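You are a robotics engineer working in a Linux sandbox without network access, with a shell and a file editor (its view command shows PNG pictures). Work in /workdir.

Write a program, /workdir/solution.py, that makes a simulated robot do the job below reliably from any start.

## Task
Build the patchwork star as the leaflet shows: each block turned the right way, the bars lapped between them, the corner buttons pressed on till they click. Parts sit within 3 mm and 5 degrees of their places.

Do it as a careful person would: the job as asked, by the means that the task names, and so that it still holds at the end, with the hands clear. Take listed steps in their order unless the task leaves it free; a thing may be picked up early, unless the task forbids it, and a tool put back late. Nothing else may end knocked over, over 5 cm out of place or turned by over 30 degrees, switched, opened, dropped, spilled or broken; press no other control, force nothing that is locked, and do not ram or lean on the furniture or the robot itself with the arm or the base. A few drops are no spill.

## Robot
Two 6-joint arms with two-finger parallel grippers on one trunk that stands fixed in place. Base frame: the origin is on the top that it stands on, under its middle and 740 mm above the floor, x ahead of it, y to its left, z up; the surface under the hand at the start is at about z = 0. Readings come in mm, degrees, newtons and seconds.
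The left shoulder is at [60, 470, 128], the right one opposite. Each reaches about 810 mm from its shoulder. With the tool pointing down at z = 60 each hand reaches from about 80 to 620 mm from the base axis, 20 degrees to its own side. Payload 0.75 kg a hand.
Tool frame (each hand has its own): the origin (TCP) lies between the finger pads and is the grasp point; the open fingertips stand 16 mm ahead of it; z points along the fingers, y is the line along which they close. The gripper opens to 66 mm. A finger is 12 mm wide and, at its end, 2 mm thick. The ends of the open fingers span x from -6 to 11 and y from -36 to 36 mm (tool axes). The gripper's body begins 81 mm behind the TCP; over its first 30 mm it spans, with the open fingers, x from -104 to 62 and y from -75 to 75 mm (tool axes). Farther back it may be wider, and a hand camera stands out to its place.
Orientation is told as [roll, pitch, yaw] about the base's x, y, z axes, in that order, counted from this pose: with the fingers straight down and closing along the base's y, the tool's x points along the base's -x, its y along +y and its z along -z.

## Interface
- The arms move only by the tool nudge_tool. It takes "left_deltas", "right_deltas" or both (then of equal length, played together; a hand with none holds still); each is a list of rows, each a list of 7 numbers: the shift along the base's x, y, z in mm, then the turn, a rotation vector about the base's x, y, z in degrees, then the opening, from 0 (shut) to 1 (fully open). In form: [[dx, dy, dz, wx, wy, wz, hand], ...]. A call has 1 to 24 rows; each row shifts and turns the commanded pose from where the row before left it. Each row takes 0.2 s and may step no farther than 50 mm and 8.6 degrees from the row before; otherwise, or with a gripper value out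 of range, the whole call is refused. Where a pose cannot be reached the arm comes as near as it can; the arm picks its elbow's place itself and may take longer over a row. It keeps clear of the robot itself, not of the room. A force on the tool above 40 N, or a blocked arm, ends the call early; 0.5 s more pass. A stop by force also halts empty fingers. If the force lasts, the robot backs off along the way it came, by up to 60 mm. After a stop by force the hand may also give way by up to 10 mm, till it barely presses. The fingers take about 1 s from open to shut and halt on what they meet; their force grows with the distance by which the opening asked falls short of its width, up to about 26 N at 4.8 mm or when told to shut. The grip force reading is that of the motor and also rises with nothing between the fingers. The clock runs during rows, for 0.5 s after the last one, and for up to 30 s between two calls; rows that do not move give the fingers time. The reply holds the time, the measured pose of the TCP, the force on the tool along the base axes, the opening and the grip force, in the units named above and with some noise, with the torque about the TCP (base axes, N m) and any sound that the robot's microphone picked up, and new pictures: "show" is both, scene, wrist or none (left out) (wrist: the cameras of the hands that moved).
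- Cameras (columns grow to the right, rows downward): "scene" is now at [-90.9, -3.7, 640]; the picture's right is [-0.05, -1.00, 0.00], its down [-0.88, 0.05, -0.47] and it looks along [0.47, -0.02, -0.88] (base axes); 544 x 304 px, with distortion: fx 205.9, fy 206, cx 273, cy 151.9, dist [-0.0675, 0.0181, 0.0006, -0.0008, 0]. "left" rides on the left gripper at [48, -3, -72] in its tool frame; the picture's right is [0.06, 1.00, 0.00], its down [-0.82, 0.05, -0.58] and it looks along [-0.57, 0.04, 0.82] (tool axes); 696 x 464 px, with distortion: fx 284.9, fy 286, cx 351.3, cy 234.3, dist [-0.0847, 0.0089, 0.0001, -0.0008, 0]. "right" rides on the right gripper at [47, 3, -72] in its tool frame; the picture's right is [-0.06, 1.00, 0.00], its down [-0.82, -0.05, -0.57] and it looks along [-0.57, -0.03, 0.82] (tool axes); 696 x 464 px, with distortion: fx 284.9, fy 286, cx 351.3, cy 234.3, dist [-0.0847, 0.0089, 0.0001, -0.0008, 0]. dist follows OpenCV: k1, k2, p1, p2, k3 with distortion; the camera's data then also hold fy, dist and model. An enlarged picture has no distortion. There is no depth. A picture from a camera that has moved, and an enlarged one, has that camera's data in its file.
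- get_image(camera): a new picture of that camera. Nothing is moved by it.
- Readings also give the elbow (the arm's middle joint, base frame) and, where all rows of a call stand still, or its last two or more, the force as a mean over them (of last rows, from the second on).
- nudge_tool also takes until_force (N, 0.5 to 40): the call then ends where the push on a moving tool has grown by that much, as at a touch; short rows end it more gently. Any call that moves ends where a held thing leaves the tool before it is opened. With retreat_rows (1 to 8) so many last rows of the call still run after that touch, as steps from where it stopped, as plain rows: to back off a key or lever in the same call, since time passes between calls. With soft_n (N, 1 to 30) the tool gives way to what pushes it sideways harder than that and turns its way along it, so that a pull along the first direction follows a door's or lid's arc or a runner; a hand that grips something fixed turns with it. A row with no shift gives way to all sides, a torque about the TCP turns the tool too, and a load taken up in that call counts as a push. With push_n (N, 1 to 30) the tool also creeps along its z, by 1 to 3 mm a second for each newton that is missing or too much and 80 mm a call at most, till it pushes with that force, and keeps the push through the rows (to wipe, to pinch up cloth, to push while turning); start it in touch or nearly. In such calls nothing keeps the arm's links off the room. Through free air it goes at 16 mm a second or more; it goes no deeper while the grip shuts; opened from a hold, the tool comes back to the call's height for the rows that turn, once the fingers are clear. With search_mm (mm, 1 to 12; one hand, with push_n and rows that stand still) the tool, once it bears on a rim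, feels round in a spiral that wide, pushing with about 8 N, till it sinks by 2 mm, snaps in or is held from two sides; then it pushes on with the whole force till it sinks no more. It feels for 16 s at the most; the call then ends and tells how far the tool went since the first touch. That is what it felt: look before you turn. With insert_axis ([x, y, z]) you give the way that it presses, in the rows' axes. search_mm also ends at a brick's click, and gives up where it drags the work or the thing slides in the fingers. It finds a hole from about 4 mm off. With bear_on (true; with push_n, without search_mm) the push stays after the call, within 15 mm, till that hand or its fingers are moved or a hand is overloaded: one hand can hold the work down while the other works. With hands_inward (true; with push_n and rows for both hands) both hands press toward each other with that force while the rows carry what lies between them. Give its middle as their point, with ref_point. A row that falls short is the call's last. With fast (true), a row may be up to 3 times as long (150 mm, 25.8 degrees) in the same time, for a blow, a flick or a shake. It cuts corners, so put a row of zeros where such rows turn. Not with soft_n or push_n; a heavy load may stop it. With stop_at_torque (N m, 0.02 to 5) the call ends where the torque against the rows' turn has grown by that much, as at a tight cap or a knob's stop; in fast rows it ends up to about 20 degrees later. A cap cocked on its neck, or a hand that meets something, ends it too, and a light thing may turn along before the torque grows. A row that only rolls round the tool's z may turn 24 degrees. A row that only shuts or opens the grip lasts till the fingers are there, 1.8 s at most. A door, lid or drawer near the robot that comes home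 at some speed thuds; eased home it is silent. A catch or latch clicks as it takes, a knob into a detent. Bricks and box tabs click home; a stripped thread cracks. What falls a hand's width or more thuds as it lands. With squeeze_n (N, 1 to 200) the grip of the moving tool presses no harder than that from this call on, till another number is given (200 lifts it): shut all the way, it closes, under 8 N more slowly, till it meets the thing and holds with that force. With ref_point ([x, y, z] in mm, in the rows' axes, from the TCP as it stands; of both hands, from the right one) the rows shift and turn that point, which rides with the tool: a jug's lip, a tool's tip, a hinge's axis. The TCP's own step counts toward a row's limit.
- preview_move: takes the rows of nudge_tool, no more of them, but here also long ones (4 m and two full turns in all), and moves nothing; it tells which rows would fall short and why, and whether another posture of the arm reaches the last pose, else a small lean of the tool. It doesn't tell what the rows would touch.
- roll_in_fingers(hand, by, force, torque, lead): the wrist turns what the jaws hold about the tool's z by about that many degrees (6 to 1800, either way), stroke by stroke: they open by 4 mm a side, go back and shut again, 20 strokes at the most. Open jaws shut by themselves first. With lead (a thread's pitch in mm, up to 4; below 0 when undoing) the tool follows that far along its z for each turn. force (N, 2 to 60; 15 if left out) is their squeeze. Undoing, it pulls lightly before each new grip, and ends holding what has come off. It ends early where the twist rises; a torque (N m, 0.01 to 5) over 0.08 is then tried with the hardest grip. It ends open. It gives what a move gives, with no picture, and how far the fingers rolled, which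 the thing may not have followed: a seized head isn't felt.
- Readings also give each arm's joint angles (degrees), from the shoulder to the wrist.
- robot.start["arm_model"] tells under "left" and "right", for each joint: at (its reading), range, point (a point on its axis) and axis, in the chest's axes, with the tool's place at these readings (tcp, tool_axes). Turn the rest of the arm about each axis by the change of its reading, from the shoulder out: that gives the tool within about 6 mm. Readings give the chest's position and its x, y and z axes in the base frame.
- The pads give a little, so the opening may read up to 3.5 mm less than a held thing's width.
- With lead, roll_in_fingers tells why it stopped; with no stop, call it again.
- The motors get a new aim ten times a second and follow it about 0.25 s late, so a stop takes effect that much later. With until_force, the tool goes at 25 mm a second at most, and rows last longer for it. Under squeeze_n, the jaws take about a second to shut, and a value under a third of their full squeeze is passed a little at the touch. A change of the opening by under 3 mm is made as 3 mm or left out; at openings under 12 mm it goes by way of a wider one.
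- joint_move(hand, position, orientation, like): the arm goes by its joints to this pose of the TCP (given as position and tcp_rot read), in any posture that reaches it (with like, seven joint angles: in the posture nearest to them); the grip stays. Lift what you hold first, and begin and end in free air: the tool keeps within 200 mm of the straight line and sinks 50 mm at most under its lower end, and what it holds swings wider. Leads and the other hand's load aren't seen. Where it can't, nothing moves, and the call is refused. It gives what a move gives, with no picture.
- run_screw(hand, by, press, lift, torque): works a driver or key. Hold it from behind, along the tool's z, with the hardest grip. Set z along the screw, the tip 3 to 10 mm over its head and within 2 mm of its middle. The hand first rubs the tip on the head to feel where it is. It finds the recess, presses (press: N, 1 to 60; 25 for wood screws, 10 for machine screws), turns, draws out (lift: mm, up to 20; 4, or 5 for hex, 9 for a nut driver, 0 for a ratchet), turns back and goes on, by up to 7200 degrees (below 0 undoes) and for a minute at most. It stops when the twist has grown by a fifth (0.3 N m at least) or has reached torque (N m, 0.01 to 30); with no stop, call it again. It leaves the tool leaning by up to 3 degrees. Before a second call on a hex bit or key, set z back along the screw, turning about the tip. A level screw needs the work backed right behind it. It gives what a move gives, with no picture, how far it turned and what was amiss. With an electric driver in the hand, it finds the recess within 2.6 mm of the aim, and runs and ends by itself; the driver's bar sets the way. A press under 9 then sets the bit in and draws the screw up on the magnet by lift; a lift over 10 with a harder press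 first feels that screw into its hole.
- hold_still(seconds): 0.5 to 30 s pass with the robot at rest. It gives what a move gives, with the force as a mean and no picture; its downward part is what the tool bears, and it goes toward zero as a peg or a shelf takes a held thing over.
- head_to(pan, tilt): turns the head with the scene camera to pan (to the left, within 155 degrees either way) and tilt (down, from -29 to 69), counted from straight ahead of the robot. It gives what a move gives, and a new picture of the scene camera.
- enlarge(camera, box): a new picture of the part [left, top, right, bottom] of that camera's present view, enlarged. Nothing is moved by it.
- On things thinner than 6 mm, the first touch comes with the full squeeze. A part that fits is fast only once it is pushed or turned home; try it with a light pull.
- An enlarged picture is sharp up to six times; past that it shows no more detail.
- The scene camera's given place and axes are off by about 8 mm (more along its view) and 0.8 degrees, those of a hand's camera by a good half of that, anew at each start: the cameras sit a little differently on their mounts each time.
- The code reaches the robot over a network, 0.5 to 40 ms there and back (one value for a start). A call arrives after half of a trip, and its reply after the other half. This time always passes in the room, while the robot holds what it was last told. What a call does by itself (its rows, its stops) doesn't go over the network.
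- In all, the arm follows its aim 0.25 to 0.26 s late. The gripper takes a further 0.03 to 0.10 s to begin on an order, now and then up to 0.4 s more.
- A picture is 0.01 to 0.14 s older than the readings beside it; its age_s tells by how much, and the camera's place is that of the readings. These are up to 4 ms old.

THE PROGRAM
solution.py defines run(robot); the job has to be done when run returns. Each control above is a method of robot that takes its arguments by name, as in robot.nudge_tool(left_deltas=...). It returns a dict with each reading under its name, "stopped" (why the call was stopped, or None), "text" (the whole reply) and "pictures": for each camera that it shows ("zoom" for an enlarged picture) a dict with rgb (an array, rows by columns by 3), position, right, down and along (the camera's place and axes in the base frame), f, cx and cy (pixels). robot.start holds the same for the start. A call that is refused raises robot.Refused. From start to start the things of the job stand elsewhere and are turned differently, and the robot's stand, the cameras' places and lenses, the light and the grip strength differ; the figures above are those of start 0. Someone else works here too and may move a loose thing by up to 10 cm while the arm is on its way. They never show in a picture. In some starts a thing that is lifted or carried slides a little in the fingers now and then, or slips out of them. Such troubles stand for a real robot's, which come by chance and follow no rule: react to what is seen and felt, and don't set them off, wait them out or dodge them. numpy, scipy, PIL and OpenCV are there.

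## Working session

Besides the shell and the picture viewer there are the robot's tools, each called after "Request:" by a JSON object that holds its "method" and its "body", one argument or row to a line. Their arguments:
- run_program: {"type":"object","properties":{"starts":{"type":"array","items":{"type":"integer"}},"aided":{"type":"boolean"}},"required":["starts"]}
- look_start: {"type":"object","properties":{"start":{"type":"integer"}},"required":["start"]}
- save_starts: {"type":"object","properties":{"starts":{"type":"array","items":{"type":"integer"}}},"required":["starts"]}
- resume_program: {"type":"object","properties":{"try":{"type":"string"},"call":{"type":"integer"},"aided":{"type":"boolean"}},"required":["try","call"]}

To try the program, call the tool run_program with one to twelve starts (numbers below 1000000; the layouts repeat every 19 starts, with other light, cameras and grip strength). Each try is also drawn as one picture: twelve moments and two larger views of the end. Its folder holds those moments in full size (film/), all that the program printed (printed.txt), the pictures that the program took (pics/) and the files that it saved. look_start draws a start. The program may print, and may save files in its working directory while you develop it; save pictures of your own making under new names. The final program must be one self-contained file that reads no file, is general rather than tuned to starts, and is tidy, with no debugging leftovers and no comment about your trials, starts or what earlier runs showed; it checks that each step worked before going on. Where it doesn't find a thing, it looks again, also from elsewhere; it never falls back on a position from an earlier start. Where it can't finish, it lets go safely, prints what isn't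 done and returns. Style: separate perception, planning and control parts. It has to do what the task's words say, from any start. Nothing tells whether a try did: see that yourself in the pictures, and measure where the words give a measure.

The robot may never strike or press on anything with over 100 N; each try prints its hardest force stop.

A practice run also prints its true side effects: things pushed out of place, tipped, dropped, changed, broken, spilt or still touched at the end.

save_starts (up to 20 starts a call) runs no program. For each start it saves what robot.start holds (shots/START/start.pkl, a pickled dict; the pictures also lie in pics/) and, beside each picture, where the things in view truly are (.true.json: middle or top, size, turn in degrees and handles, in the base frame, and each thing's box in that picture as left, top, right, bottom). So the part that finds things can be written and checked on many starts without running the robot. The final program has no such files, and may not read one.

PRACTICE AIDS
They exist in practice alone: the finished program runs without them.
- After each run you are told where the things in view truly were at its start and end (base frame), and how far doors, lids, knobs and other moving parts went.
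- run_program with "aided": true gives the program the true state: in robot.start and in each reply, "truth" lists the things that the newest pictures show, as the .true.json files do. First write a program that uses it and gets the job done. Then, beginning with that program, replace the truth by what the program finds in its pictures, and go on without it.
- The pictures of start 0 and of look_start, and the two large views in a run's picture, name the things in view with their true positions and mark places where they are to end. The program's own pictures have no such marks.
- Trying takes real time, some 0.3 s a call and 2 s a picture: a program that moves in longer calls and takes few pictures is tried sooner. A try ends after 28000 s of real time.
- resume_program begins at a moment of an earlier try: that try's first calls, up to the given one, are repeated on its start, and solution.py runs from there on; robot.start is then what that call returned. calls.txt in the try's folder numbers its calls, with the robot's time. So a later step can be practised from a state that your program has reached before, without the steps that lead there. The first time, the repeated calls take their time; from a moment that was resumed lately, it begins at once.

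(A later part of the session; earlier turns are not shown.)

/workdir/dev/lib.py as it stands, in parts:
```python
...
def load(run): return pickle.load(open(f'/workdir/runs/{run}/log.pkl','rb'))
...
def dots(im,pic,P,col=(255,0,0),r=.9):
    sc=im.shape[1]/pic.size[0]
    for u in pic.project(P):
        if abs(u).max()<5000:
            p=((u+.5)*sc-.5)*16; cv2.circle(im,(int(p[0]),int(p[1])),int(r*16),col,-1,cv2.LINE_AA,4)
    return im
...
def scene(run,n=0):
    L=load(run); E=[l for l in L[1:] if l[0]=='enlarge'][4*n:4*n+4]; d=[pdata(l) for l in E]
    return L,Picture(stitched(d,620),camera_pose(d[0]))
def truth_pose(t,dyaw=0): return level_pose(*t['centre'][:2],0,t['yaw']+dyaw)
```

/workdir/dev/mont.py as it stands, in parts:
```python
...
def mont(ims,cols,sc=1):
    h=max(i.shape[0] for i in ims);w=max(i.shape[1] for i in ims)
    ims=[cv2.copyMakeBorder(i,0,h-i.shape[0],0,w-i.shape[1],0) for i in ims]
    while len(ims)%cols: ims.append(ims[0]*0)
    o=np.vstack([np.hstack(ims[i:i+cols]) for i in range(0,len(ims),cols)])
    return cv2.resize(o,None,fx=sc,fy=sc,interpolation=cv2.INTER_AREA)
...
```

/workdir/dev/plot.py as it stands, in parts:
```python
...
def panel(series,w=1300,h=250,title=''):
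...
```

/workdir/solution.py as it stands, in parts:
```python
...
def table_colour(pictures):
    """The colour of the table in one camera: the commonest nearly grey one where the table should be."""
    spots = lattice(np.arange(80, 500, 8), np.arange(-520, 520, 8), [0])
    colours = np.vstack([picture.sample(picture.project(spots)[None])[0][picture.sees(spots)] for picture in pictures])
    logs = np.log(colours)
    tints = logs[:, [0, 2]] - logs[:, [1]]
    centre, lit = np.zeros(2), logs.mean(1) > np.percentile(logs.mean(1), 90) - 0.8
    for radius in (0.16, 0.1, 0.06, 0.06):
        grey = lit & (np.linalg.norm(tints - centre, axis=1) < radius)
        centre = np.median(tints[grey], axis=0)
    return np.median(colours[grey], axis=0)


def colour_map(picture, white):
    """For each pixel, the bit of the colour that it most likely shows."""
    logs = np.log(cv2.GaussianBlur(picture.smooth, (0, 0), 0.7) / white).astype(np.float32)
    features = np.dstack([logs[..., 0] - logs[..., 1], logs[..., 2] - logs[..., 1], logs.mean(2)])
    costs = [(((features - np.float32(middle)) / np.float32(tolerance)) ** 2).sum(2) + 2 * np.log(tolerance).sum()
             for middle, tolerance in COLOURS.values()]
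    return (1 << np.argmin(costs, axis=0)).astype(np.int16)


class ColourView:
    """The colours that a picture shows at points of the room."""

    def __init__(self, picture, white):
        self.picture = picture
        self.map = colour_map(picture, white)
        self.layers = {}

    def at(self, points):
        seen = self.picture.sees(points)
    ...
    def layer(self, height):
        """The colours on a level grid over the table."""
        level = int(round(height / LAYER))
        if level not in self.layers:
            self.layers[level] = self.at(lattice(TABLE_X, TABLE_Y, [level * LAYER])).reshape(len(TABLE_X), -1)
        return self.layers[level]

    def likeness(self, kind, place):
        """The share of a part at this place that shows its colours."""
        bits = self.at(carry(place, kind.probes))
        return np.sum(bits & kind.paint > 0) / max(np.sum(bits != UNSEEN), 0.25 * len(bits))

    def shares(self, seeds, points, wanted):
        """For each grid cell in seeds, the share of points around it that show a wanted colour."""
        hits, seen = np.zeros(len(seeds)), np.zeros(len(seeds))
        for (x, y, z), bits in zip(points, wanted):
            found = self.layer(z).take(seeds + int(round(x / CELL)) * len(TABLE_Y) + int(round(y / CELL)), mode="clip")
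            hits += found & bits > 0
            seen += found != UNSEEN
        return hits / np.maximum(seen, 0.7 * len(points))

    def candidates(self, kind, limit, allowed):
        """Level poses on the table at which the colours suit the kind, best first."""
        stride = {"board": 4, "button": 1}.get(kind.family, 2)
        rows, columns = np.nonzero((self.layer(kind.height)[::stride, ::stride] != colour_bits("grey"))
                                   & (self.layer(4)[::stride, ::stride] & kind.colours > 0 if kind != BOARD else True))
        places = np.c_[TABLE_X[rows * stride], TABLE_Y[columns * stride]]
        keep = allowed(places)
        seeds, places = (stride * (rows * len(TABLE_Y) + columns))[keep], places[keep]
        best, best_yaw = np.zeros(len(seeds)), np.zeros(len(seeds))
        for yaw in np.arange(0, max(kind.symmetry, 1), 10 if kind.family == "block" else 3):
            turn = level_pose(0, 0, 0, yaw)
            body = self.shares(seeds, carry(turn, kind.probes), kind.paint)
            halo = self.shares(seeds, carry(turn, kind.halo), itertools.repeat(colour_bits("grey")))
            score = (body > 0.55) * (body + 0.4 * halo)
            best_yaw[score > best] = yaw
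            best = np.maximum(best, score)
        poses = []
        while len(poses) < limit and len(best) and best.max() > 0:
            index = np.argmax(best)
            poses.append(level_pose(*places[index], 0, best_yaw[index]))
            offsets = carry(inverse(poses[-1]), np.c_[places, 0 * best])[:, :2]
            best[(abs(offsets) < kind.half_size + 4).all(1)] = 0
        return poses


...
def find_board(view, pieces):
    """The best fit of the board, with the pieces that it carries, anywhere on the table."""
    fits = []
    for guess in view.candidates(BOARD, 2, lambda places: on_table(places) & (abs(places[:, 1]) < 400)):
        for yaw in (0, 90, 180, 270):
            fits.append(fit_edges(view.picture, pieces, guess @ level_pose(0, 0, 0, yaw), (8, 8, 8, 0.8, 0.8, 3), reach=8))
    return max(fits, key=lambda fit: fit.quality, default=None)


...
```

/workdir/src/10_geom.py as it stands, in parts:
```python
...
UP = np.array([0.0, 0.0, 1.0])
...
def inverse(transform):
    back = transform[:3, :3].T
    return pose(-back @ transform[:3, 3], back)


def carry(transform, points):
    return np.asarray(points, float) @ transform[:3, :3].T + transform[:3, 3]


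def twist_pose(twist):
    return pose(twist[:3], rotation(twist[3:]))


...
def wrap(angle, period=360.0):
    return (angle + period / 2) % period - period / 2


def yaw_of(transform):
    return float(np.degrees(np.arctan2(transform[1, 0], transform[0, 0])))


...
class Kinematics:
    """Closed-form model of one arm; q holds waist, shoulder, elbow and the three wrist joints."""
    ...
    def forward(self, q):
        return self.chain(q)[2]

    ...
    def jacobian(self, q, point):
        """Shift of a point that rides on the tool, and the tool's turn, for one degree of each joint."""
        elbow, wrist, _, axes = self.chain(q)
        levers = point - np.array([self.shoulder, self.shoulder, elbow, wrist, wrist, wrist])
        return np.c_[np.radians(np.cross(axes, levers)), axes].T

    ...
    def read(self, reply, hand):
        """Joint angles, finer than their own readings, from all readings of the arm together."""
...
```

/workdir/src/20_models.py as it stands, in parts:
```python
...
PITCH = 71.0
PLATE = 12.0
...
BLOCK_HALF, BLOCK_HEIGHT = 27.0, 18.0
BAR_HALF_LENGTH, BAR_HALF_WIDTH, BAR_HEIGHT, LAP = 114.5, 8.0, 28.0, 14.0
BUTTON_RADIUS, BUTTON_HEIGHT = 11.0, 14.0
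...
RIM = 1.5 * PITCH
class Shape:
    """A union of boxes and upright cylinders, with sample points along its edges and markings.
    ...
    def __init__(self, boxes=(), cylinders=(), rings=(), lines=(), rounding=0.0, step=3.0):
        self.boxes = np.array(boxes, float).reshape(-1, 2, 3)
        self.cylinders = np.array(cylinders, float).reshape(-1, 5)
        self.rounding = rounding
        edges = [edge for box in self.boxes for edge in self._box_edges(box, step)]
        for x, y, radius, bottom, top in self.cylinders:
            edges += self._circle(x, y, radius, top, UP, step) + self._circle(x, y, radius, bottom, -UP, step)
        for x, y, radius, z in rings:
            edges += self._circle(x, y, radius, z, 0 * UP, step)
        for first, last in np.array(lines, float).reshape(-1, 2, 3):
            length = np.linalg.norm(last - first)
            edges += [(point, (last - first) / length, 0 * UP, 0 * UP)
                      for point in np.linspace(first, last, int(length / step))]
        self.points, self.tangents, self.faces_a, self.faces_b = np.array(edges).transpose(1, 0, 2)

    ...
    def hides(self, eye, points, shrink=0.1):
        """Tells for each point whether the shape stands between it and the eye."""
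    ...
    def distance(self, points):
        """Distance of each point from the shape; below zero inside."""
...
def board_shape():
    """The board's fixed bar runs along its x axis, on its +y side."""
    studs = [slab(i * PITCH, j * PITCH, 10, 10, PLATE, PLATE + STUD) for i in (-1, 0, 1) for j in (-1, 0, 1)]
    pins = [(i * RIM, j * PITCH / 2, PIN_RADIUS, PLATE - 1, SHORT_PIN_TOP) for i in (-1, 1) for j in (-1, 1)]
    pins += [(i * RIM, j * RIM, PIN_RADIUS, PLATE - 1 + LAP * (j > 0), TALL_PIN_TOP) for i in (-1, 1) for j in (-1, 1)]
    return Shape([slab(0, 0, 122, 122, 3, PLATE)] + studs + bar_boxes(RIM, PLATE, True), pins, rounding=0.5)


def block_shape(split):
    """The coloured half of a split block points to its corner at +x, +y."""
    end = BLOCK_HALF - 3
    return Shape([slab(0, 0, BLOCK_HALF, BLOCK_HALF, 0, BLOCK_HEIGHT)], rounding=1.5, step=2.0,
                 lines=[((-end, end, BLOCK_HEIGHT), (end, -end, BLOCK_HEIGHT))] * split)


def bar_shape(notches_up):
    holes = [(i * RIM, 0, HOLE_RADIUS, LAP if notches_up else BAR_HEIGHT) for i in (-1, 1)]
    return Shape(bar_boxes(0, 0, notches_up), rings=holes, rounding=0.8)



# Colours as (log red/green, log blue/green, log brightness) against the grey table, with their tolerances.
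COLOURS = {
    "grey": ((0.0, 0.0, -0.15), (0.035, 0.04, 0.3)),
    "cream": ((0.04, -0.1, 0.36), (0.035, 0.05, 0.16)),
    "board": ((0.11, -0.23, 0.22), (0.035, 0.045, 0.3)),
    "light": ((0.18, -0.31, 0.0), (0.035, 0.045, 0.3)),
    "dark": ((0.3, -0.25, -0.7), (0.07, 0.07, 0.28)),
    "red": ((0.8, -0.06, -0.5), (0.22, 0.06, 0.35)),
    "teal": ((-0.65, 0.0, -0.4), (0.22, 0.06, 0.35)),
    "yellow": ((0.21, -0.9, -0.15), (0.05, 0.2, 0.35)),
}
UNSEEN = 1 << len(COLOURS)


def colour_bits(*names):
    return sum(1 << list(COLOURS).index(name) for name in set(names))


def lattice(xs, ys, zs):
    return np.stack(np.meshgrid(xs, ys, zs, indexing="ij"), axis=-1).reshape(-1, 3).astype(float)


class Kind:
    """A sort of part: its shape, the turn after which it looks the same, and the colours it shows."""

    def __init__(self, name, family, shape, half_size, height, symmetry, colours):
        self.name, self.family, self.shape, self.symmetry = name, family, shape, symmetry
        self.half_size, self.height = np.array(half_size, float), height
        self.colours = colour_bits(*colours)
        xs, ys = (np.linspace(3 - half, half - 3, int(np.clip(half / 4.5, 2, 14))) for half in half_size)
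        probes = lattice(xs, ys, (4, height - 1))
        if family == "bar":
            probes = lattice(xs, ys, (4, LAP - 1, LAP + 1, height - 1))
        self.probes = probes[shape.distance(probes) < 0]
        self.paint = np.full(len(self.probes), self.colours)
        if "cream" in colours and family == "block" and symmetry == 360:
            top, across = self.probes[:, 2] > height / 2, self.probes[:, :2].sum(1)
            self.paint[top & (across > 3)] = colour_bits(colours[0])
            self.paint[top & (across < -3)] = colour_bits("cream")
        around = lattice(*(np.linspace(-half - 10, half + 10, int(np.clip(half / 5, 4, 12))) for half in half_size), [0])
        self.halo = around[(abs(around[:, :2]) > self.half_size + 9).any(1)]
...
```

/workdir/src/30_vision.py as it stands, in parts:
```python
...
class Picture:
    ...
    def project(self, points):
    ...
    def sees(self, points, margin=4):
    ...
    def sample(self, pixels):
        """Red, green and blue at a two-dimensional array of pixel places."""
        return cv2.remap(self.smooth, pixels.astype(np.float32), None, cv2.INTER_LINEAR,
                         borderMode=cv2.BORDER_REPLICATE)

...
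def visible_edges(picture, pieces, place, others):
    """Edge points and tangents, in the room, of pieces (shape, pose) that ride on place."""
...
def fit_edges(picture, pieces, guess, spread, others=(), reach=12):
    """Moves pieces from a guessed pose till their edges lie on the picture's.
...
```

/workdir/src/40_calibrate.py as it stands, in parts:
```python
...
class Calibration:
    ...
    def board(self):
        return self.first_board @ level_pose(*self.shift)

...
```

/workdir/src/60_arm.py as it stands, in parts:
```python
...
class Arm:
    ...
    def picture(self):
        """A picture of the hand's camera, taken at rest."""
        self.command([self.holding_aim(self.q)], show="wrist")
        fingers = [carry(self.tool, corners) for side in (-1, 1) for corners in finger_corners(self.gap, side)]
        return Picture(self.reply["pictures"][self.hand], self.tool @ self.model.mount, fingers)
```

View /workdir/tmp/a.png

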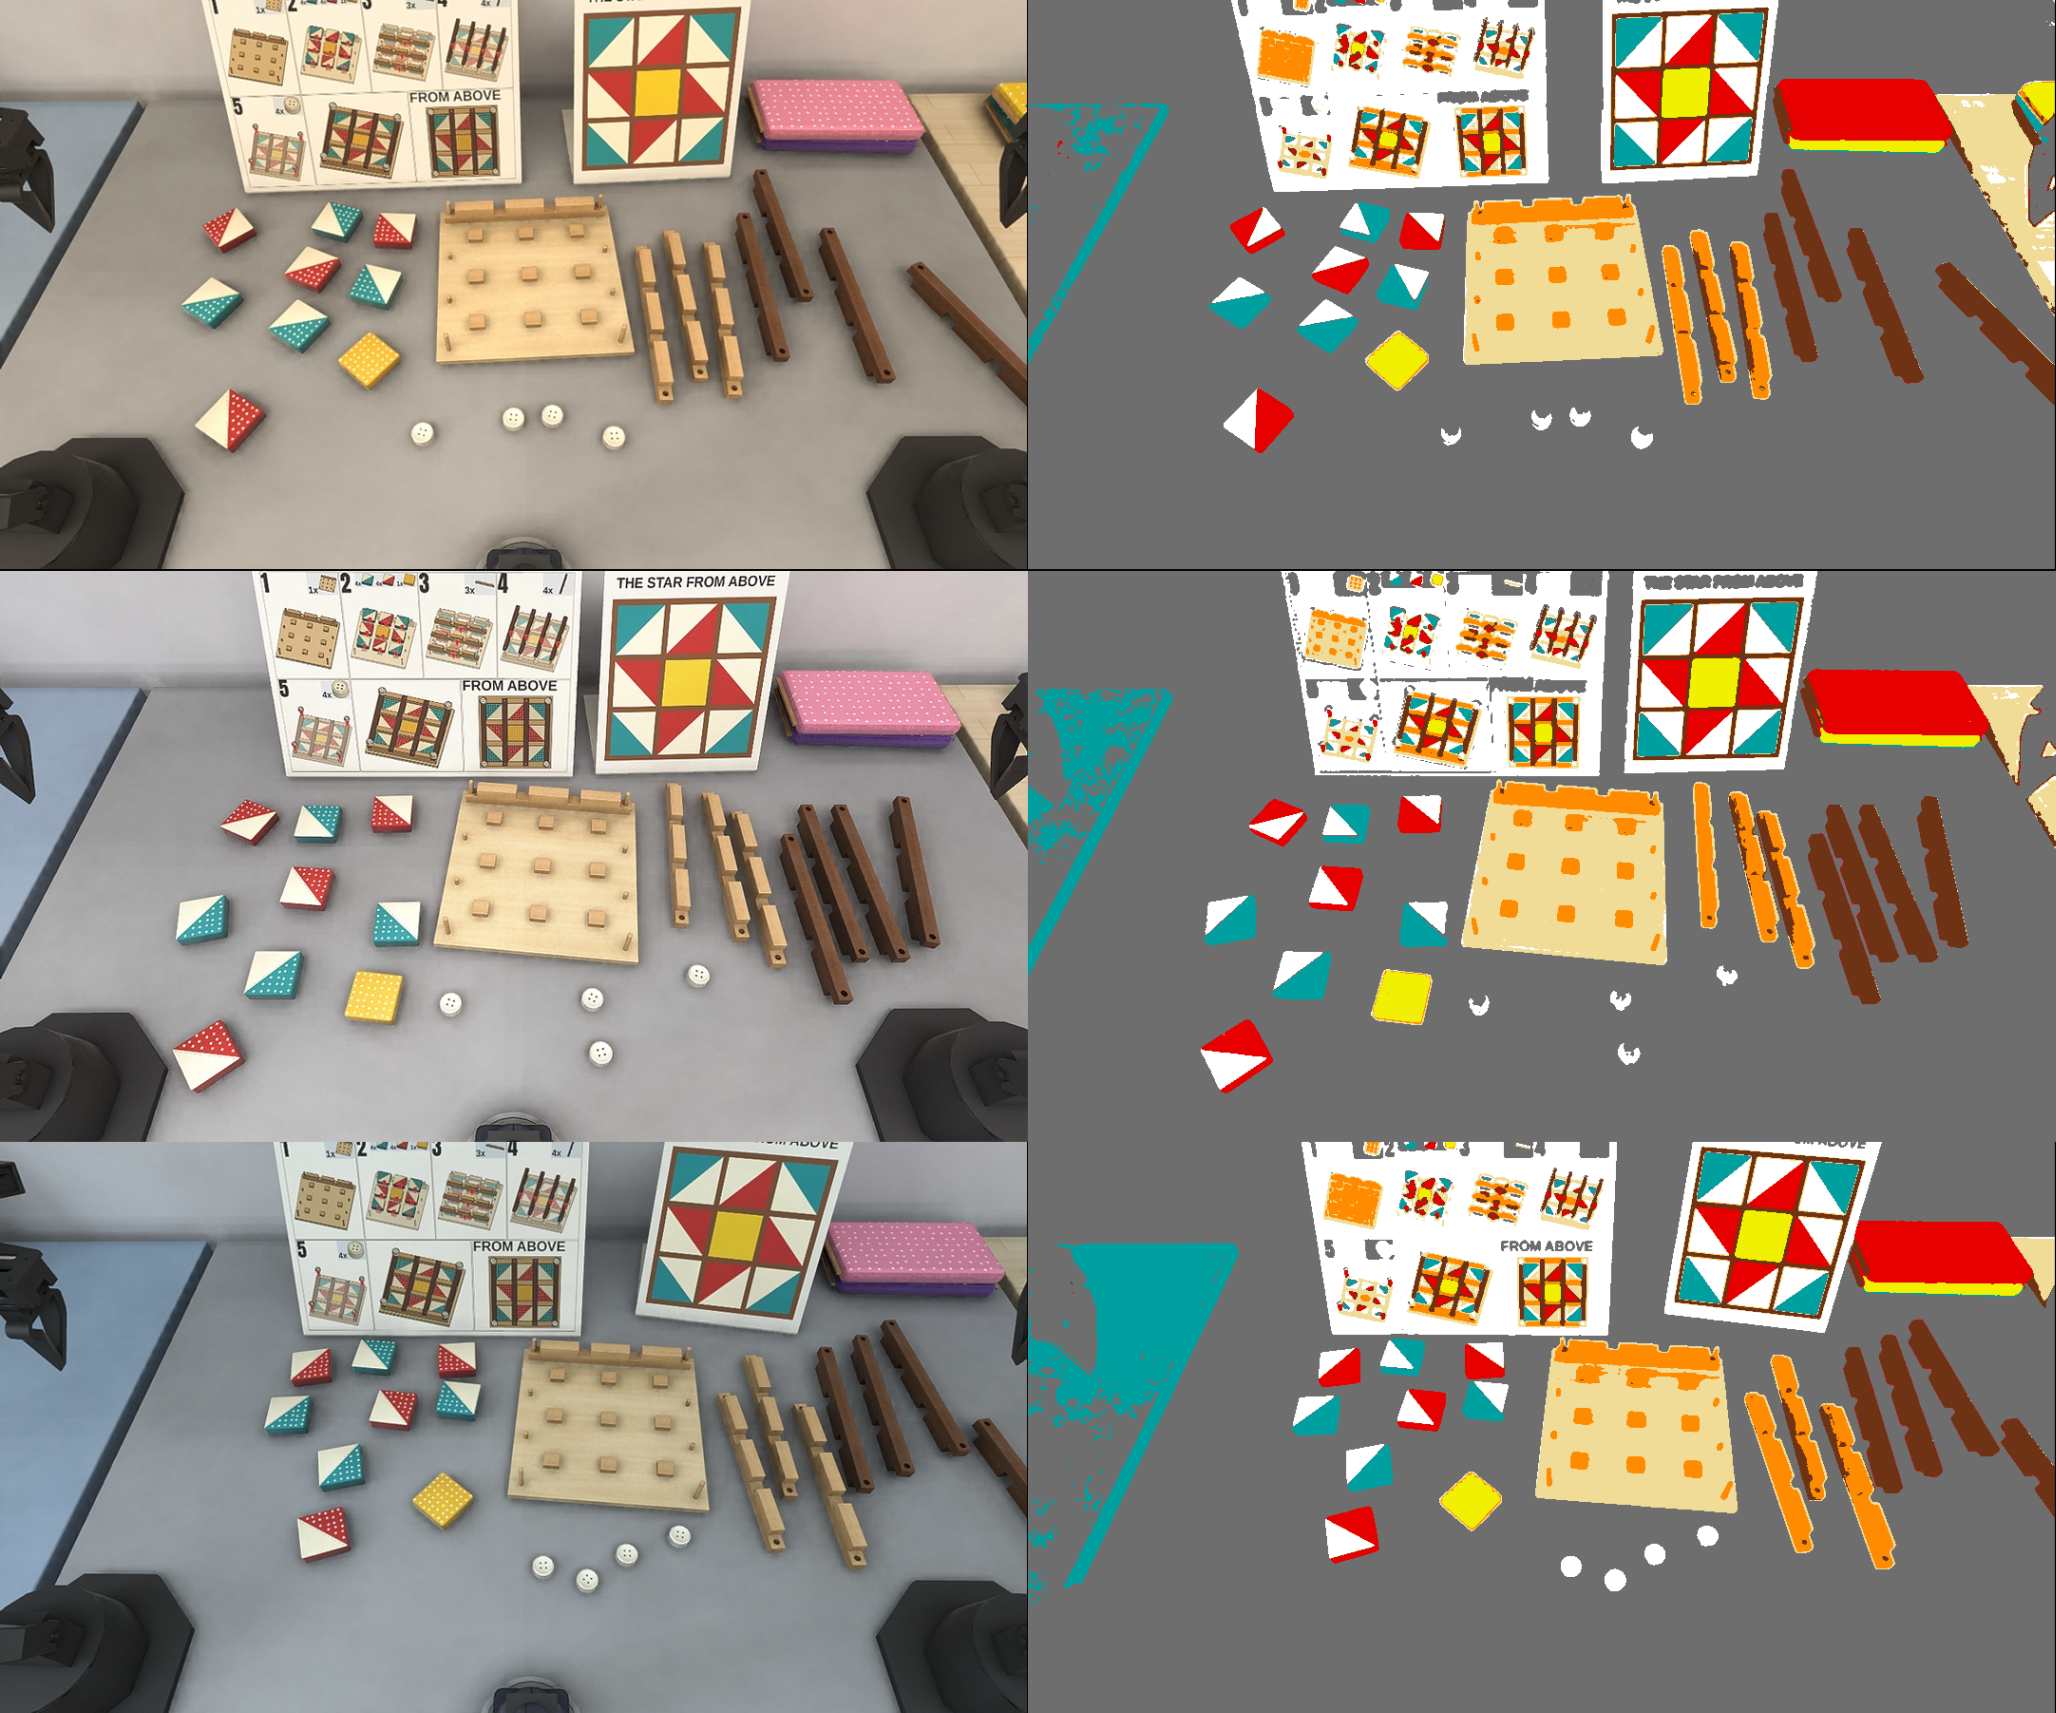

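```bash
cd /workdir; python3 - <<'E'
s=open('src/20_models.py').read()
a=s.index('\n# Colours as')
s=s[:a]+'''# Colours as (log red/green, log blue/green, log brightness) against the grey table, with their tolerances.
COLOURS = {
    "grey": ((0.0, 0.0, -0.15), (0.035, 0.04, 0.22)),
    "black": ((0.0, 0.0, -1.15), (0.05, 0.06, 0.3)),
    "white": ((0.0, -0.02, 0.36), (0.035, 0.04, 0.1)),
    "cream": ((0.04, -0.1, 0.36), (0.035, 0.05, 0.16)),
    "board": ((0.11, -0.23, 0.22), (0.035, 0.045, 0.3)),
    "light": ((0.18, -0.31, 0.0), (0.035, 0.045, 0.3)),
    "dark": ((0.3, -0.25, -0.7), (0.07, 0.07, 0.28)),
    "red": ((0.8, -0.06, -0.5), (0.22, 0.06, 0.35)),
    "teal": ((-0.65, 0.0, -0.4), (0.22, 0.06, 0.35)),
    "yellow": ((0.21, -0.9, -0.15), (0.05, 0.2, 0.35)),
}
PALE = ("white", "cream")


def colour_bits(*names):
    return sum(1 << list(COLOURS).index(name) for name in set(names))


def lattice(xs, ys, zs):
    return np.stack(np.meshgrid(xs, ys, zs, indexing="ij"), axis=-1).reshape(-1, 3).astype(float)


class Kind:
    """A sort of part: its shape, the turn after which it looks the same, and the colours it shows.

    probes are points inside it, paint the colours that show there, and halo points on the table around it.
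    """

    def __init__(self, name, family, shape, half_size, height, symmetry, colours):
        self.name, self.family, self.shape, self.symmetry = name, family, shape, symmetry
        self.half_size, self.height = np.array(half_size, float), height
        self.colours = colour_bits(*colours)
        xs, ys = (np.linspace(3 - half, half - 3, int(np.clip(half / 2.7, 2, 14 if family == "bar" else 8)))
                  for half in half_size)
        probes = lattice(xs, ys, (4, LAP - 1, LAP + 1, height - 1) if family == "bar" else (4, height - 1))
        self.probes = probes[shape.distance(probes) < 0]
        self.paint = np.full(len(self.probes), self.colours)
        if symmetry == 360:
            top, across = self.probes[:, 2] > height / 2, self.probes[:, :2].sum(1)
            self.paint[top & (across > 3)] = colour_bits(colours[0])
            self.paint[top & (across < -3)] = colour_bits(*PALE)
        around = lattice(*(np.linspace(-half - 10, half + 10, int(np.clip(half / 5, 4, 12))) for half in half_size), [0])
        self.halo = around[(abs(around[:, :2]) > self.half_size + 9).any(1)]


BLOCK_SIZE, BAR_SIZE = (BLOCK_HALF, BLOCK_HALF), (BAR_HALF_LENGTH, BAR_HALF_WIDTH)
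TEAL = Kind("teal block", "block", block_shape(True), BLOCK_SIZE, BLOCK_HEIGHT, 360, ("teal", *PALE))
RED = Kind("red block", "block", block_shape(True), BLOCK_SIZE, BLOCK_HEIGHT, 360, ("red", *PALE))
YELLOW = Kind("yellow block", "block", block_shape(False), BLOCK_SIZE, BLOCK_HEIGHT, 90, ("yellow",))
LIGHT = Kind("light bar", "bar", bar_shape(True), BAR_SIZE, BAR_HEIGHT, 180, ("light",))
DARK = Kind("dark bar", "bar", bar_shape(False), BAR_SIZE, BAR_HEIGHT, 180, ("dark",))
BUTTON = Kind("button", "button", Shape(cylinders=[(0, 0, BUTTON_RADIUS, 0, BUTTON_HEIGHT)], rounding=1.0, step=1.5),
              (BUTTON_RADIUS, BUTTON_RADIUS), BUTTON_HEIGHT, 1, PALE)
BOARD = Kind("board", "board", board_shape(), (122, 122), PLATE, 90, ("board", "light"))


@dataclass(eq=False)
class Slot:
    """A place of the finished star: the leaflet's step that fills it, and its pose on the board."""

    step: int
    kind: Kind
    local: np.ndarray
    filled: bool = False


def star_slots():
    """The star of the leaflet: teal corners pointing outward, and a red pinwheel round a yellow middle."""
    slots = [Slot(2, YELLOW, level_pose(0, 0, PLATE))]
    for quarter in (level_pose(0, 0, 0, yaw) for yaw in (0, 90, 180, 270)):
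        slots += [Slot(2, TEAL, quarter @ level_pose(PITCH, PITCH, PLATE)),
                  Slot(2, RED, quarter @ level_pose(0, PITCH, PLATE, -90)),
                  Slot(5, BUTTON, quarter @ level_pose(RIM, RIM, PLATE + BAR_HEIGHT))]
    slots += [Slot(3, LIGHT, level_pose(0, y, PLATE)) for y in (PITCH / 2, -PITCH / 2, -RIM)]
    slots += [Slot(4, DARK, level_pose(x, 0, PLATE, 90)) for x in (-RIM, -PITCH / 2, PITCH / 2, RIM)]
    return sorted(slots, key=lambda slot: slot.step)


@dataclass(eq=False)
class Part:
    kind: Kind
    place: np.ndarray


@dataclass
class World:
    """What is known of the table: the board, its slots, the loose parts and what stands in the way."""

    board: np.ndarray = None
    slots: list = field(default_factory=star_slots)
    parts: list = field(default_factory=list)
    fixtures: list = field(default_factory=list)

    def assembly(self):
        """The board and the parts that sit on it, each as (shape, pose on the board)."""
        return [(BOARD.shape, np.eye(4))] + [(slot.kind.shape, slot.local) for slot in self.slots if slot.filled]

    def bodies(self, without=None):
        """Everything on the table as (shape, pose)."""
        return ([(shape, self.board @ local) for shape, local in self.assembly()] + self.fixtures
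                + [(part.kind.shape, part.place) for part in self.parts if part is not without])

    def open_slots(self):
        return [slot for slot in self.slots if not slot.filled]
'''
s=s.replace("\n\n\n\n# Colours","\n\n\n# Colours")
s=s.replace('''        edges = [edge for box''','''        corners = np.vstack([self.boxes.reshape(-1, 3)] + [[(x - r, y - r, bottom), (x + r, y + r, top)]
                                                           for x, y, r, bottom, top in self.cylinders])
        self.low, self.high = corners.min(0), corners.max(0)
        edges = [edge for box''')
open('src/20_models.py','w').write(s)
E
cat > src/35_find.py <<'E'

# ======================================================================================
# Perception: finding things by their colours
# ======================================================================================

CELL = 2.0
LAYER = 4.5
TABLE_X, TABLE_Y = np.arange(-80, 760, CELL), np.arange(-780, 780, CELL)
UNSEEN = colour_bits("black")
LEAFLET_LEAN, LEAFLET_HEIGHT = 17.0, 320.0


def table_colour(pictures):
    """The colour of the table in one camera: the commonest nearly grey one where the table should be."""
    spots = lattice(np.arange(80, 500, 8), np.arange(-520, 520, 8), [0])
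    colours = np.vstack([picture.sample(picture.project(spots)[None])[0][picture.sees(spots)] for picture in pictures])
    logs = np.log(colours)
    tints = logs[:, [0, 2]] - logs[:, [1]]
    centre, lit = np.zeros(2), logs.mean(1) > np.percentile(logs.mean(1), 90) - 0.8
    for radius in (0.16, 0.1, 0.06, 0.06):
        grey = lit & (np.linalg.norm(tints - centre, axis=1) < radius)
        centre = np.median(tints[grey], axis=0)
    return np.median(colours[grey], axis=0)


def colour_map(picture, white):
    """For each pixel, the bit of the colour that it most likely shows."""
    logs = np.log(cv2.GaussianBlur(np.maximum(picture.smooth, 1), (0, 0), 0.7) / white).astype(np.float32)
    features = np.dstack([logs[..., 0] - logs[..., 1], logs[..., 2] - logs[..., 1], logs.mean(2)])
    costs = [(((features - np.float32(middle)) / np.float32(tolerance)) ** 2).sum(2) + 2 * np.log(tolerance).sum()
             for middle, tolerance in COLOURS.values()]
    return (1 << np.argmin(costs, axis=0)).astype(np.int16)


class ColourView:
    """The colours that a picture shows at points of the room."""

    def __init__(self, picture, white):
        self.picture = picture
        self.map = colour_map(picture, white)
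        self.layers = {}

    def at(self, points):
        seen = self.picture.sees(points)
        columns, rows = np.round(self.picture.project(points[seen])).astype(int).T
        bits = np.full(len(points), UNSEEN, np.int16)
        bits[seen] = self.map[rows, columns]
        return bits

    def layer(self, height):
        """The colours on a level grid over the table."""
        level = int(round(height / LAYER))
        if level not in self.layers:
            self.layers[level] = self.at(lattice(TABLE_X, TABLE_Y, [level * LAYER])).reshape(len(TABLE_X), -1)
        return self.layers[level]

    def likeness(self, kind, place):
        """The share of a part at this place that shows its colours."""
        bits = self.at(carry(place, kind.probes))
        return np.sum(bits & kind.paint > 0) / max(np.sum(bits != UNSEEN), 0.25 * len(bits))

    def shares(self, seeds, points, wanted):
        """For each grid cell in seeds, the share of points around it that show a wanted colour."""
        hits, seen = np.zeros(len(seeds)), np.zeros(len(seeds))
        for (x, y, z), bits in zip(points, wanted):
            found = self.layer(z).take(seeds + int(round(x / CELL)) * len(TABLE_Y) + int(round(y / CELL)), mode="clip")
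            hits += found & bits > 0
            seen += found != UNSEEN
        return hits / np.maximum(seen, 0.7 * len(points))

    def candidates(self, kind, limit, allowed):
        """Level poses on the table at which the colours suit the kind, best first."""
        stride = {"board": 4, "button": 1}.get(kind.family, 2)
        wanted = ~colour_bits("grey", "black") if kind is BOARD else kind.colours
        rows, columns = stride * np.array(np.nonzero(self.layer(kind.height)[::stride, ::stride] & wanted))
        places = np.c_[TABLE_X[rows], TABLE_Y[columns], 0 * rows]
        keep = allowed(places)
        seeds, places = (rows * len(TABLE_Y) + columns)[keep], places[keep]
        best, best_yaw = np.zeros(len(seeds)), np.zeros(len(seeds))
        for yaw in np.arange(0, kind.symmetry, 10 if kind.family == "block" else 3):
            turn = level_pose(0, 0, 0, yaw)
            body = self.shares(seeds, carry(turn, kind.probes), kind.paint)
            halo = self.shares(seeds, carry(turn, kind.halo), itertools.repeat(colour_bits("grey")))
            score = (body > 0.55) * (body + 0.3 * halo)
            best_yaw[score > best] = yaw
            best = np.maximum(best, score)
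        poses = []
        while len(poses) < limit and len(best) and best.max() > 0:
            index = np.argmax(best)
            poses.append(level_pose(*places[index], best_yaw[index]))
            best[(abs(carry(inverse(poses[-1]), places)[:, :2]) < np.minimum(kind.half_size + 3, 40)).all(1)] = 0
        return poses


def on_table(places):
    return (places[:, 0] > 50) & (places[:, 0] < 620) & (abs(places[:, 1]) < 640)


def levelled(place):
    return level_pose(place[0, 3], place[1, 3], 0, yaw_of(place))


def find_board(view, pieces):
    """The best fit of the board, with the pieces that it carries, anywhere on the table."""
    fits = []
    for guess in view.candidates(BOARD, 2, lambda places: on_table(places) & (abs(places[:, 1]) < 400)):
        for yaw in (0, 90, 180, 270):
            fits.append(fit_edges(view.picture, pieces, guess @ level_pose(0, 0, 0, yaw), (8, 8, 8, 0.8, 0.8, 3), reach=8))
    return max(fits, key=lambda fit: fit.quality, default=None)


def find_leaflets(view):
    """The standing leaflets as (shape, pose): slabs that lean back from the near edges of large pale patches."""
    pale = (view.layer(0) & colour_bits(*PALE) > 0).astype(np.uint8)
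    count, labels, stats, _ = cv2.connectedComponentsWithStats(pale)
    leaflets = []
    for label in range(1, count):
        if stats[label, cv2.CC_STAT_AREA] * CELL ** 2 < 5000 or stats[label, cv2.CC_STAT_WIDTH] * CELL < 120:
            continue
        patch = labels == label
        rows, columns = np.nonzero(patch & ~np.roll(patch, 1, axis=0) & (np.cumsum(patch, axis=0) == 1))
        edge = np.c_[TABLE_X[rows], TABLE_Y[columns], 0 * rows]
        lines = [level_pose(*point, yaw) for point in edge[::4] for yaw in np.arange(-30, 30.1, 1)]
        foot = max(lines, key=lambda line: np.sum(abs(carry(inverse(line), edge)[:, 0]) < 2.5))
        local = carry(inverse(foot), edge)
        across = local[abs(local[:, 0]) < 35, 1]
        if np.ptp(across) > 100 and on_table(foot[None, :3, 3] - (60, 0, 0)).all():
            sheet = Shape([((0, across.min() - 5, -30), (80, across.max() + 5, LEAFLET_HEIGHT))], step=100)
            leaflets.append((sheet, foot @ twist_pose((0, 0, 0, 0, LEAFLET_LEAN, 0))))
    return leaflets


def fit_part(view, kind, guess, others=(), reach=6):
    """Fits a part that lies on the table; returns its pose and a score from its edges and colours."""
    shifts = (0, -7, 7, -14, 14) if kind.family == "bar" else (0,)
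    fits = [fit_edges(view.picture, [(kind.shape, np.eye(4))], guess @ level_pose(shift, 0), (4, 4, 2, 0.3, 0.3, 5),
                      others, reach) for shift in shifts]
    best = max(fits, key=lambda fit: fit.quality)
    return best.place, min(best.quality, view.likeness(kind, best.place) + 0.1)


def overlap(first, second):
    return second.kind.shape.distance(carry(inverse(second.place) @ first.place, first.kind.probes)).min() < -1


def find_parts(view, kinds, bodies, allowed=on_table):
    """The parts that lie on the table, clear of the bodies; kinds lists one entry for each part sought."""
    eye = view.picture.place[:3, 3]

    def in_the_open(places):
        keep = allowed(places)
        for shape, where in bodies:
            back = inverse(where)
            keep[keep] = ~shape.hides(carry(back, eye), carry(back, places[keep] + 8 * UP))
        return keep

    found = []
    for kind in dict.fromkeys(kinds):
        for guess in view.candidates(kind, 2 * kinds.count(kind) + 3, in_the_open):
            place, score = fit_part(view, kind, guess, bodies)
            found.append((score, Part(kind, place)))
    parts, wanted = [], list(kinds)
    for score, part in sorted(found, key=lambda pair: -pair[0] - (pair[1].kind is not BUTTON)):
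        if score > 0.65 and part.kind in wanted and not any(overlap(part, other) for other in parts):
            wanted.remove(part.kind)
            parts.append(part)
    return parts
E
cat > tmp/det2.py <<'E'
import sys; sys.path.insert(0,'dev'); from lib import *
ims=[]
for st in [int(a) for a in sys.argv[1:]]:
    L,p=scene(f'010_start{st}'); tr=L[0][2]['truth']; white=table_colour([p]); t0=time.time(); W=World()
    f=find_board(ColourView(p,white),W.assembly()); W.board=truth_pose(tr[0]); p.place=W.board@inverse(f.place)@p.place
    v=ColourView(p,white); W.fixtures=find_leaflets(v); t1=time.time(); parts=find_parts(v,[s.kind for s in W.slots],W.bodies())
    im=np.clip(p.rgb[:,:,::-1],0,255).astype(np.uint8).copy(); err=[]
    for x in parts: dots(im,p,visible_edges(p,[(x.kind.shape,I4)],x.place,[])[0],(255,0,0),.8)
    for sh,T in W.fixtures:
        for y in (sh.low[1],sh.high[1]): dots(im,p,carry(T,np.linspace((0,y,0),(0,y,300),60)),(255,0,255),1.5)
        dots(im,p,carry(T,np.linspace((0,sh.low[1],0),(0,sh.high[1],0),60)),(255,0,255),1.5)
    for t in tr[1:]:
        x=min(parts,key=lambda x:np.linalg.norm(x.place[:2,3]-t['centre'][:2])); err.append((np.linalg.norm(x.place[:2,3]-t['centre'][:2]),abs(wrap(yaw_of(x.place)-t['yaw']+90*(x.kind.family=='block'),x.kind.symmetry))))
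    print(st,round(f.quality,2),len(parts),len(W.fixtures),np.max(err,0),[int(100*fit_part(v,x.kind,x.place,W.bodies())[1]) for x in parts],round(t1-t0,1),round(time.time()-t1,1)); ims.append(im)
cv2.imwrite('tmp/a.png',mont(ims,3,.62))
E
python3 tmp/det2.py 0 1 5 10 11 12 13 14 15 16 17 18
```

```text
0 0.99 20 2 [3.2  1.46] [99, 99, 99, 98, 98, 97, 97, 96, 94, 94, 91, 88, 86, 86, 85, 85, 95, 95, 96, 96] 1.3 2.5
1 1.0 20 2 [2.72 1.22] [99, 99, 99, 99, 98, 98, 98, 99, 98, 97, 98, 97, 96, 97, 96, 93, 100, 97, 98, 96] 1.3 2.7
5 0.99 20 2 [4.95 2.15] [99, 99, 99, 98, 98, 97, 98, 96, 96, 95, 97, 95, 94, 89, 87, 83, 100, 98, 98, 98] 1.4 2.6
10 0.99 20 2 [10.75  1.45] [100, 99, 98, 98, 98, 97, 97, 98, 93, 95, 94, 90, 92, 92, 85, 84, 98, 95, 95, 96] 1.2 2.7
11 1.0 20 2 [3.43 0.99] [100, 100, 99, 99, 99, 99, 98, 97, 97, 96, 96, 93, 92, 91, 86, 81, 100, 100, 96, 98] 1.3 2.6
12 1.0 20 2 [3.18 0.87] [99, 99, 99, 98, 98, 97, 96, 97, 98, 96, 95, 95, 94, 87, 86, 78, 98, 95, 93, 93] 1.3 2.7
13 1.0 20 2 [4.72 1.48] [99, 99, 99, 99, 98, 98, 98, 97, 97, 97, 97, 96, 97, 95, 94, 90, 98, 97, 97, 97] 1.3 2.8
14 0.98 20 2 [3.28 0.89] [99, 99, 98, 98, 98, 98, 98, 97, 97, 94, 94, 94, 95, 93, 89, 86, 100, 97, 96, 93] 1.3 2.6
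15 1.0 20 2 [2.77 1.03] [99, 99, 98, 98, 97, 97, 96, 95, 94, 95, 94, 92, 93, 91, 87, 83, 95, 93, 95, 91] 1.2 2.7
16 0.99 19 2 [3.53 1.28] [99, 99, 99, 98, 97, 97, 95, 94, 94, 88, 88, 87, 86, 86, 87, 98, 98, 97, 95] 1.2 2.6
17 0.99 20 2 [2.54 1.86] [99, 99, 99, 98, 98, 98, 98, 97, 97, 96, 96, 95, 94, 91, 89, 85, 100, 98, 97, 97] 1.2 2.5
18 1.0 19 2 [4.35 0.71] [98, 98, 98, 97, 97, 97, 95, 96, 95, 96, 94, 92, 88, 80, 78, 97, 90, 95, 87] 1.3 2.5
```

View /workdir/tmp/a.png

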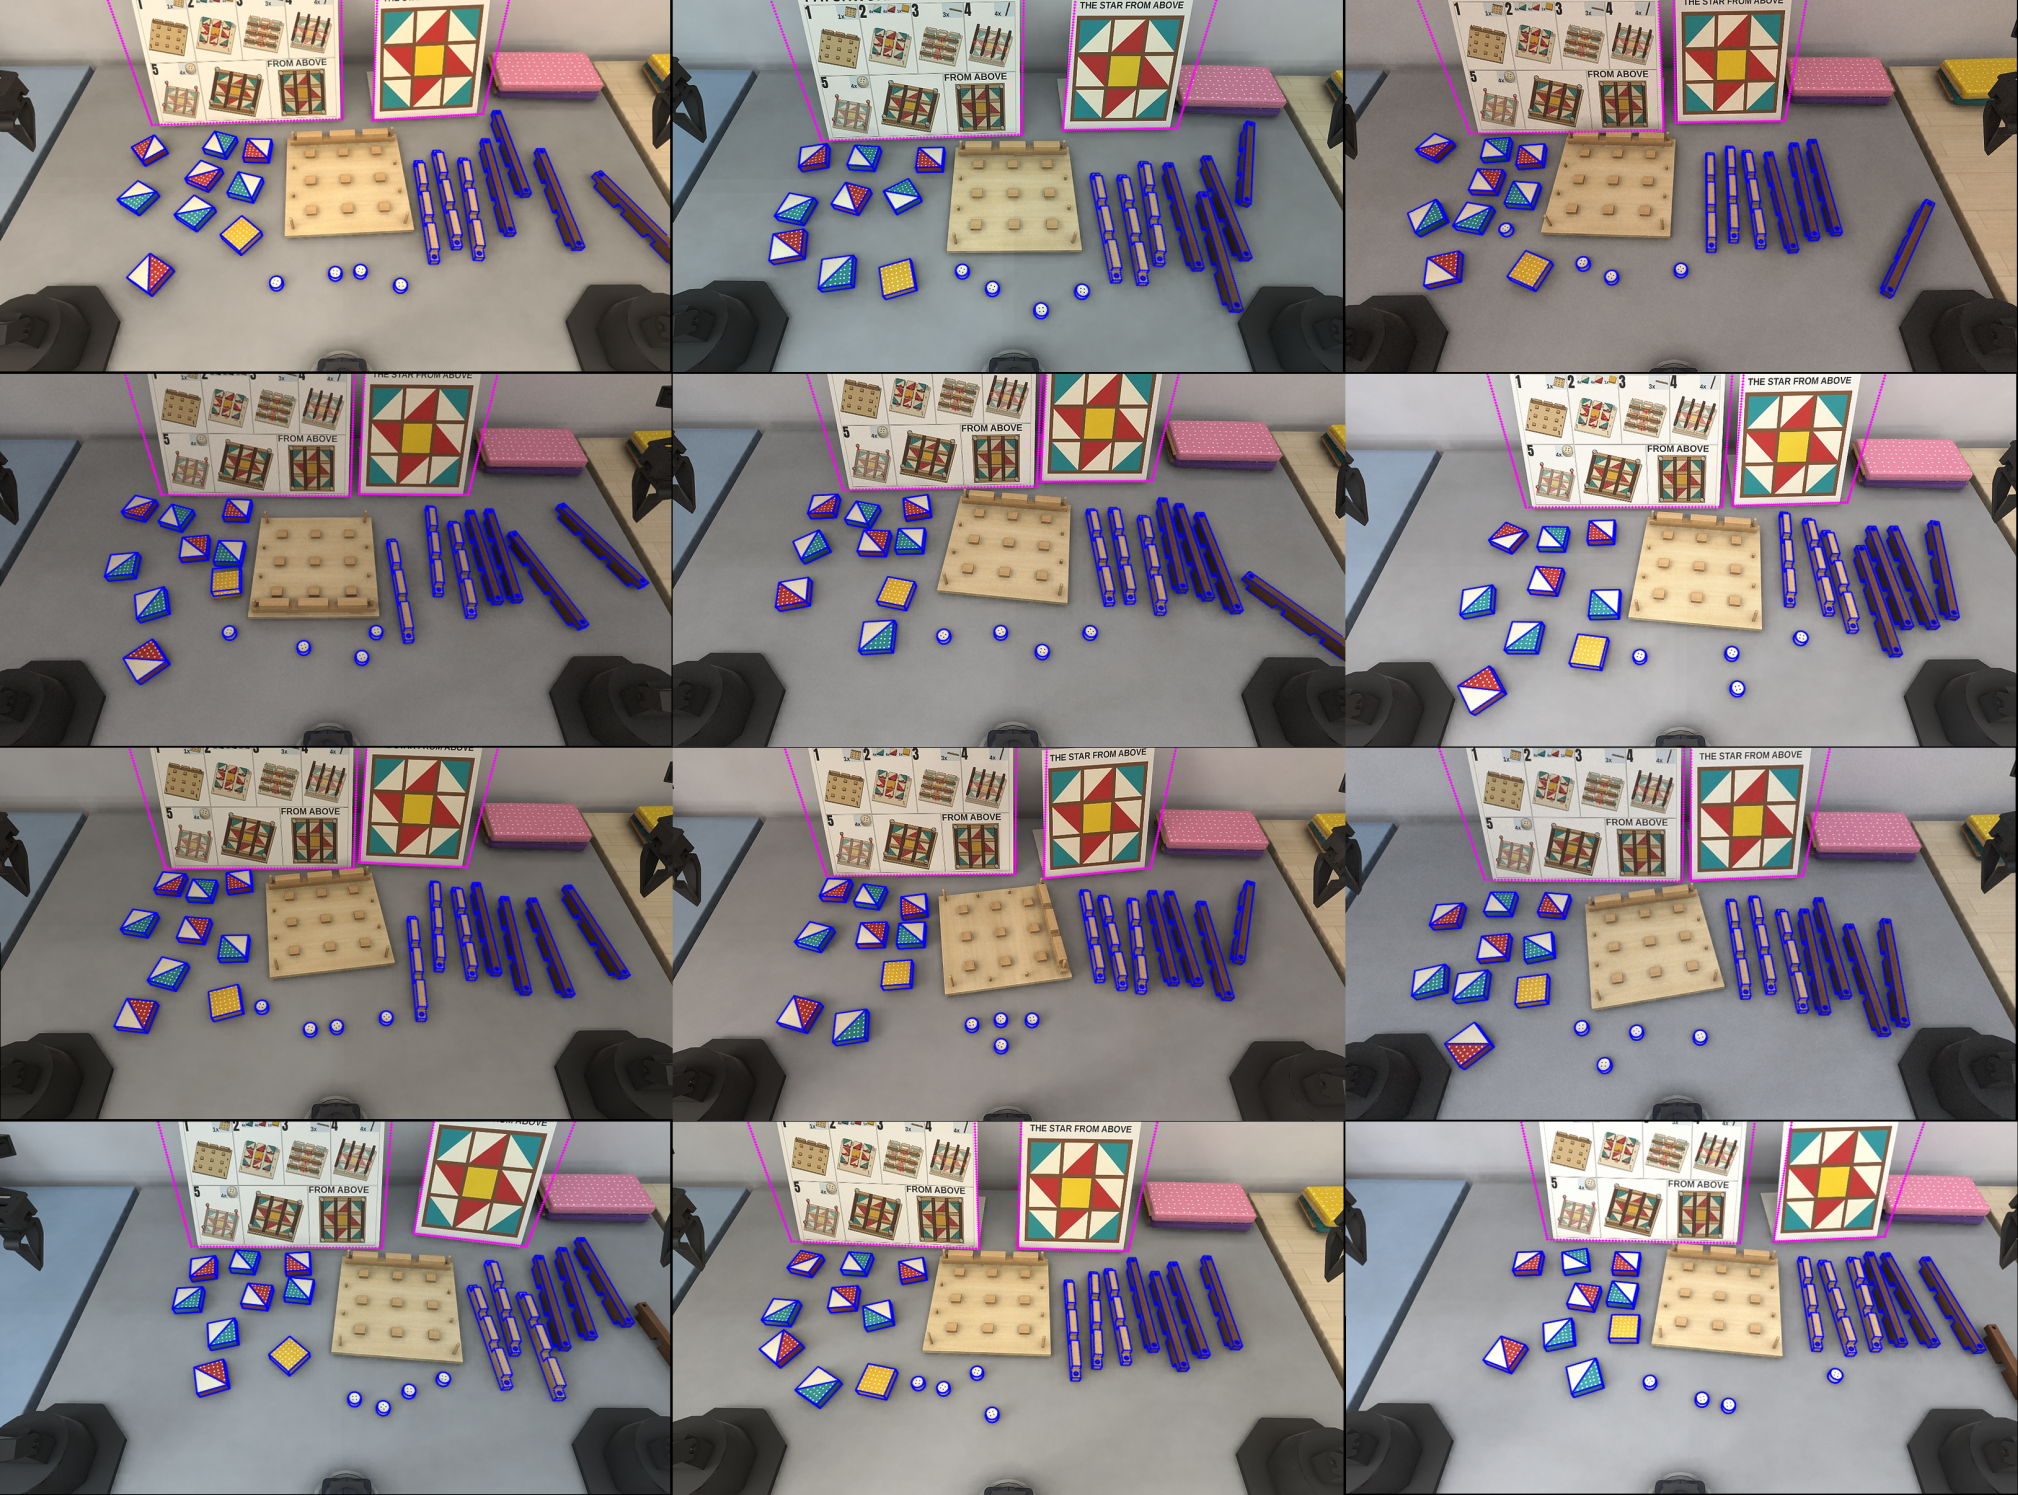

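```bash
cd /workdir
cat > tmp/an10.py <<'E'
import sys; sys.path.insert(0,'dev'); from lib import *; from plot import panel
L=load('008_start0'); K=Kinematics(L[0][2],'left'); R=[]
for l in L[1:]:
    if l[3]['tag'] in('press','slide0','slide1','up') and 'left_deltas' in l[1] and len(l[1]['left_deltas'])<4:
        r=l[2]; q=K.read(r,'left'); J=K.jacobian(q,K.forward(q)[:3,3])
        tau=np.degrees(J[:3].T@np.array(r['left_force'])/1000)+J[3:].T@np.array(r['left_moment'])
        R.append((l[3]['qc'][-1]-q,tau,q))
d,t,q=[np.array(v) for v in zip(*R)]; P=[]
for j in range(6):
    A=np.c_[d[:,j],q[:,1]>q[:,1].mean(),q[:,1]<=q[:,1].mean()]; c=np.linalg.lstsq(A,t[:,j],rcond=None)[0]; print(j,c,(t[:,j]-A@c).std(),t[:,j].std())
    P.append(panel([(t[:,j],0,1),(A@c,2,0)],h=170,title=f'joint {j}'))
cv2.imwrite('tmp/a.png',np.vstack(P))
E
python3 tmp/an10.py
```

```text
0 [-1.07 -0.18 -0.29] 0.2712484767301314 0.7966416502488894
1 [-2.09 -3.02 -0.18] 1.3379143348527889 2.3539934016765667
2 [-3.17  0.21  1.03] 0.7542079076006831 1.895735244826275
3 [-1.15  0.79  0.42] 0.19334516683758168 0.3332145547220651
4 [-2.36 -4.3  -4.69] 0.712369888273196 1.2245695551581437
5 [ 0.   -0.   -0.01] 0.025758164064049485 0.025866589368808687
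```

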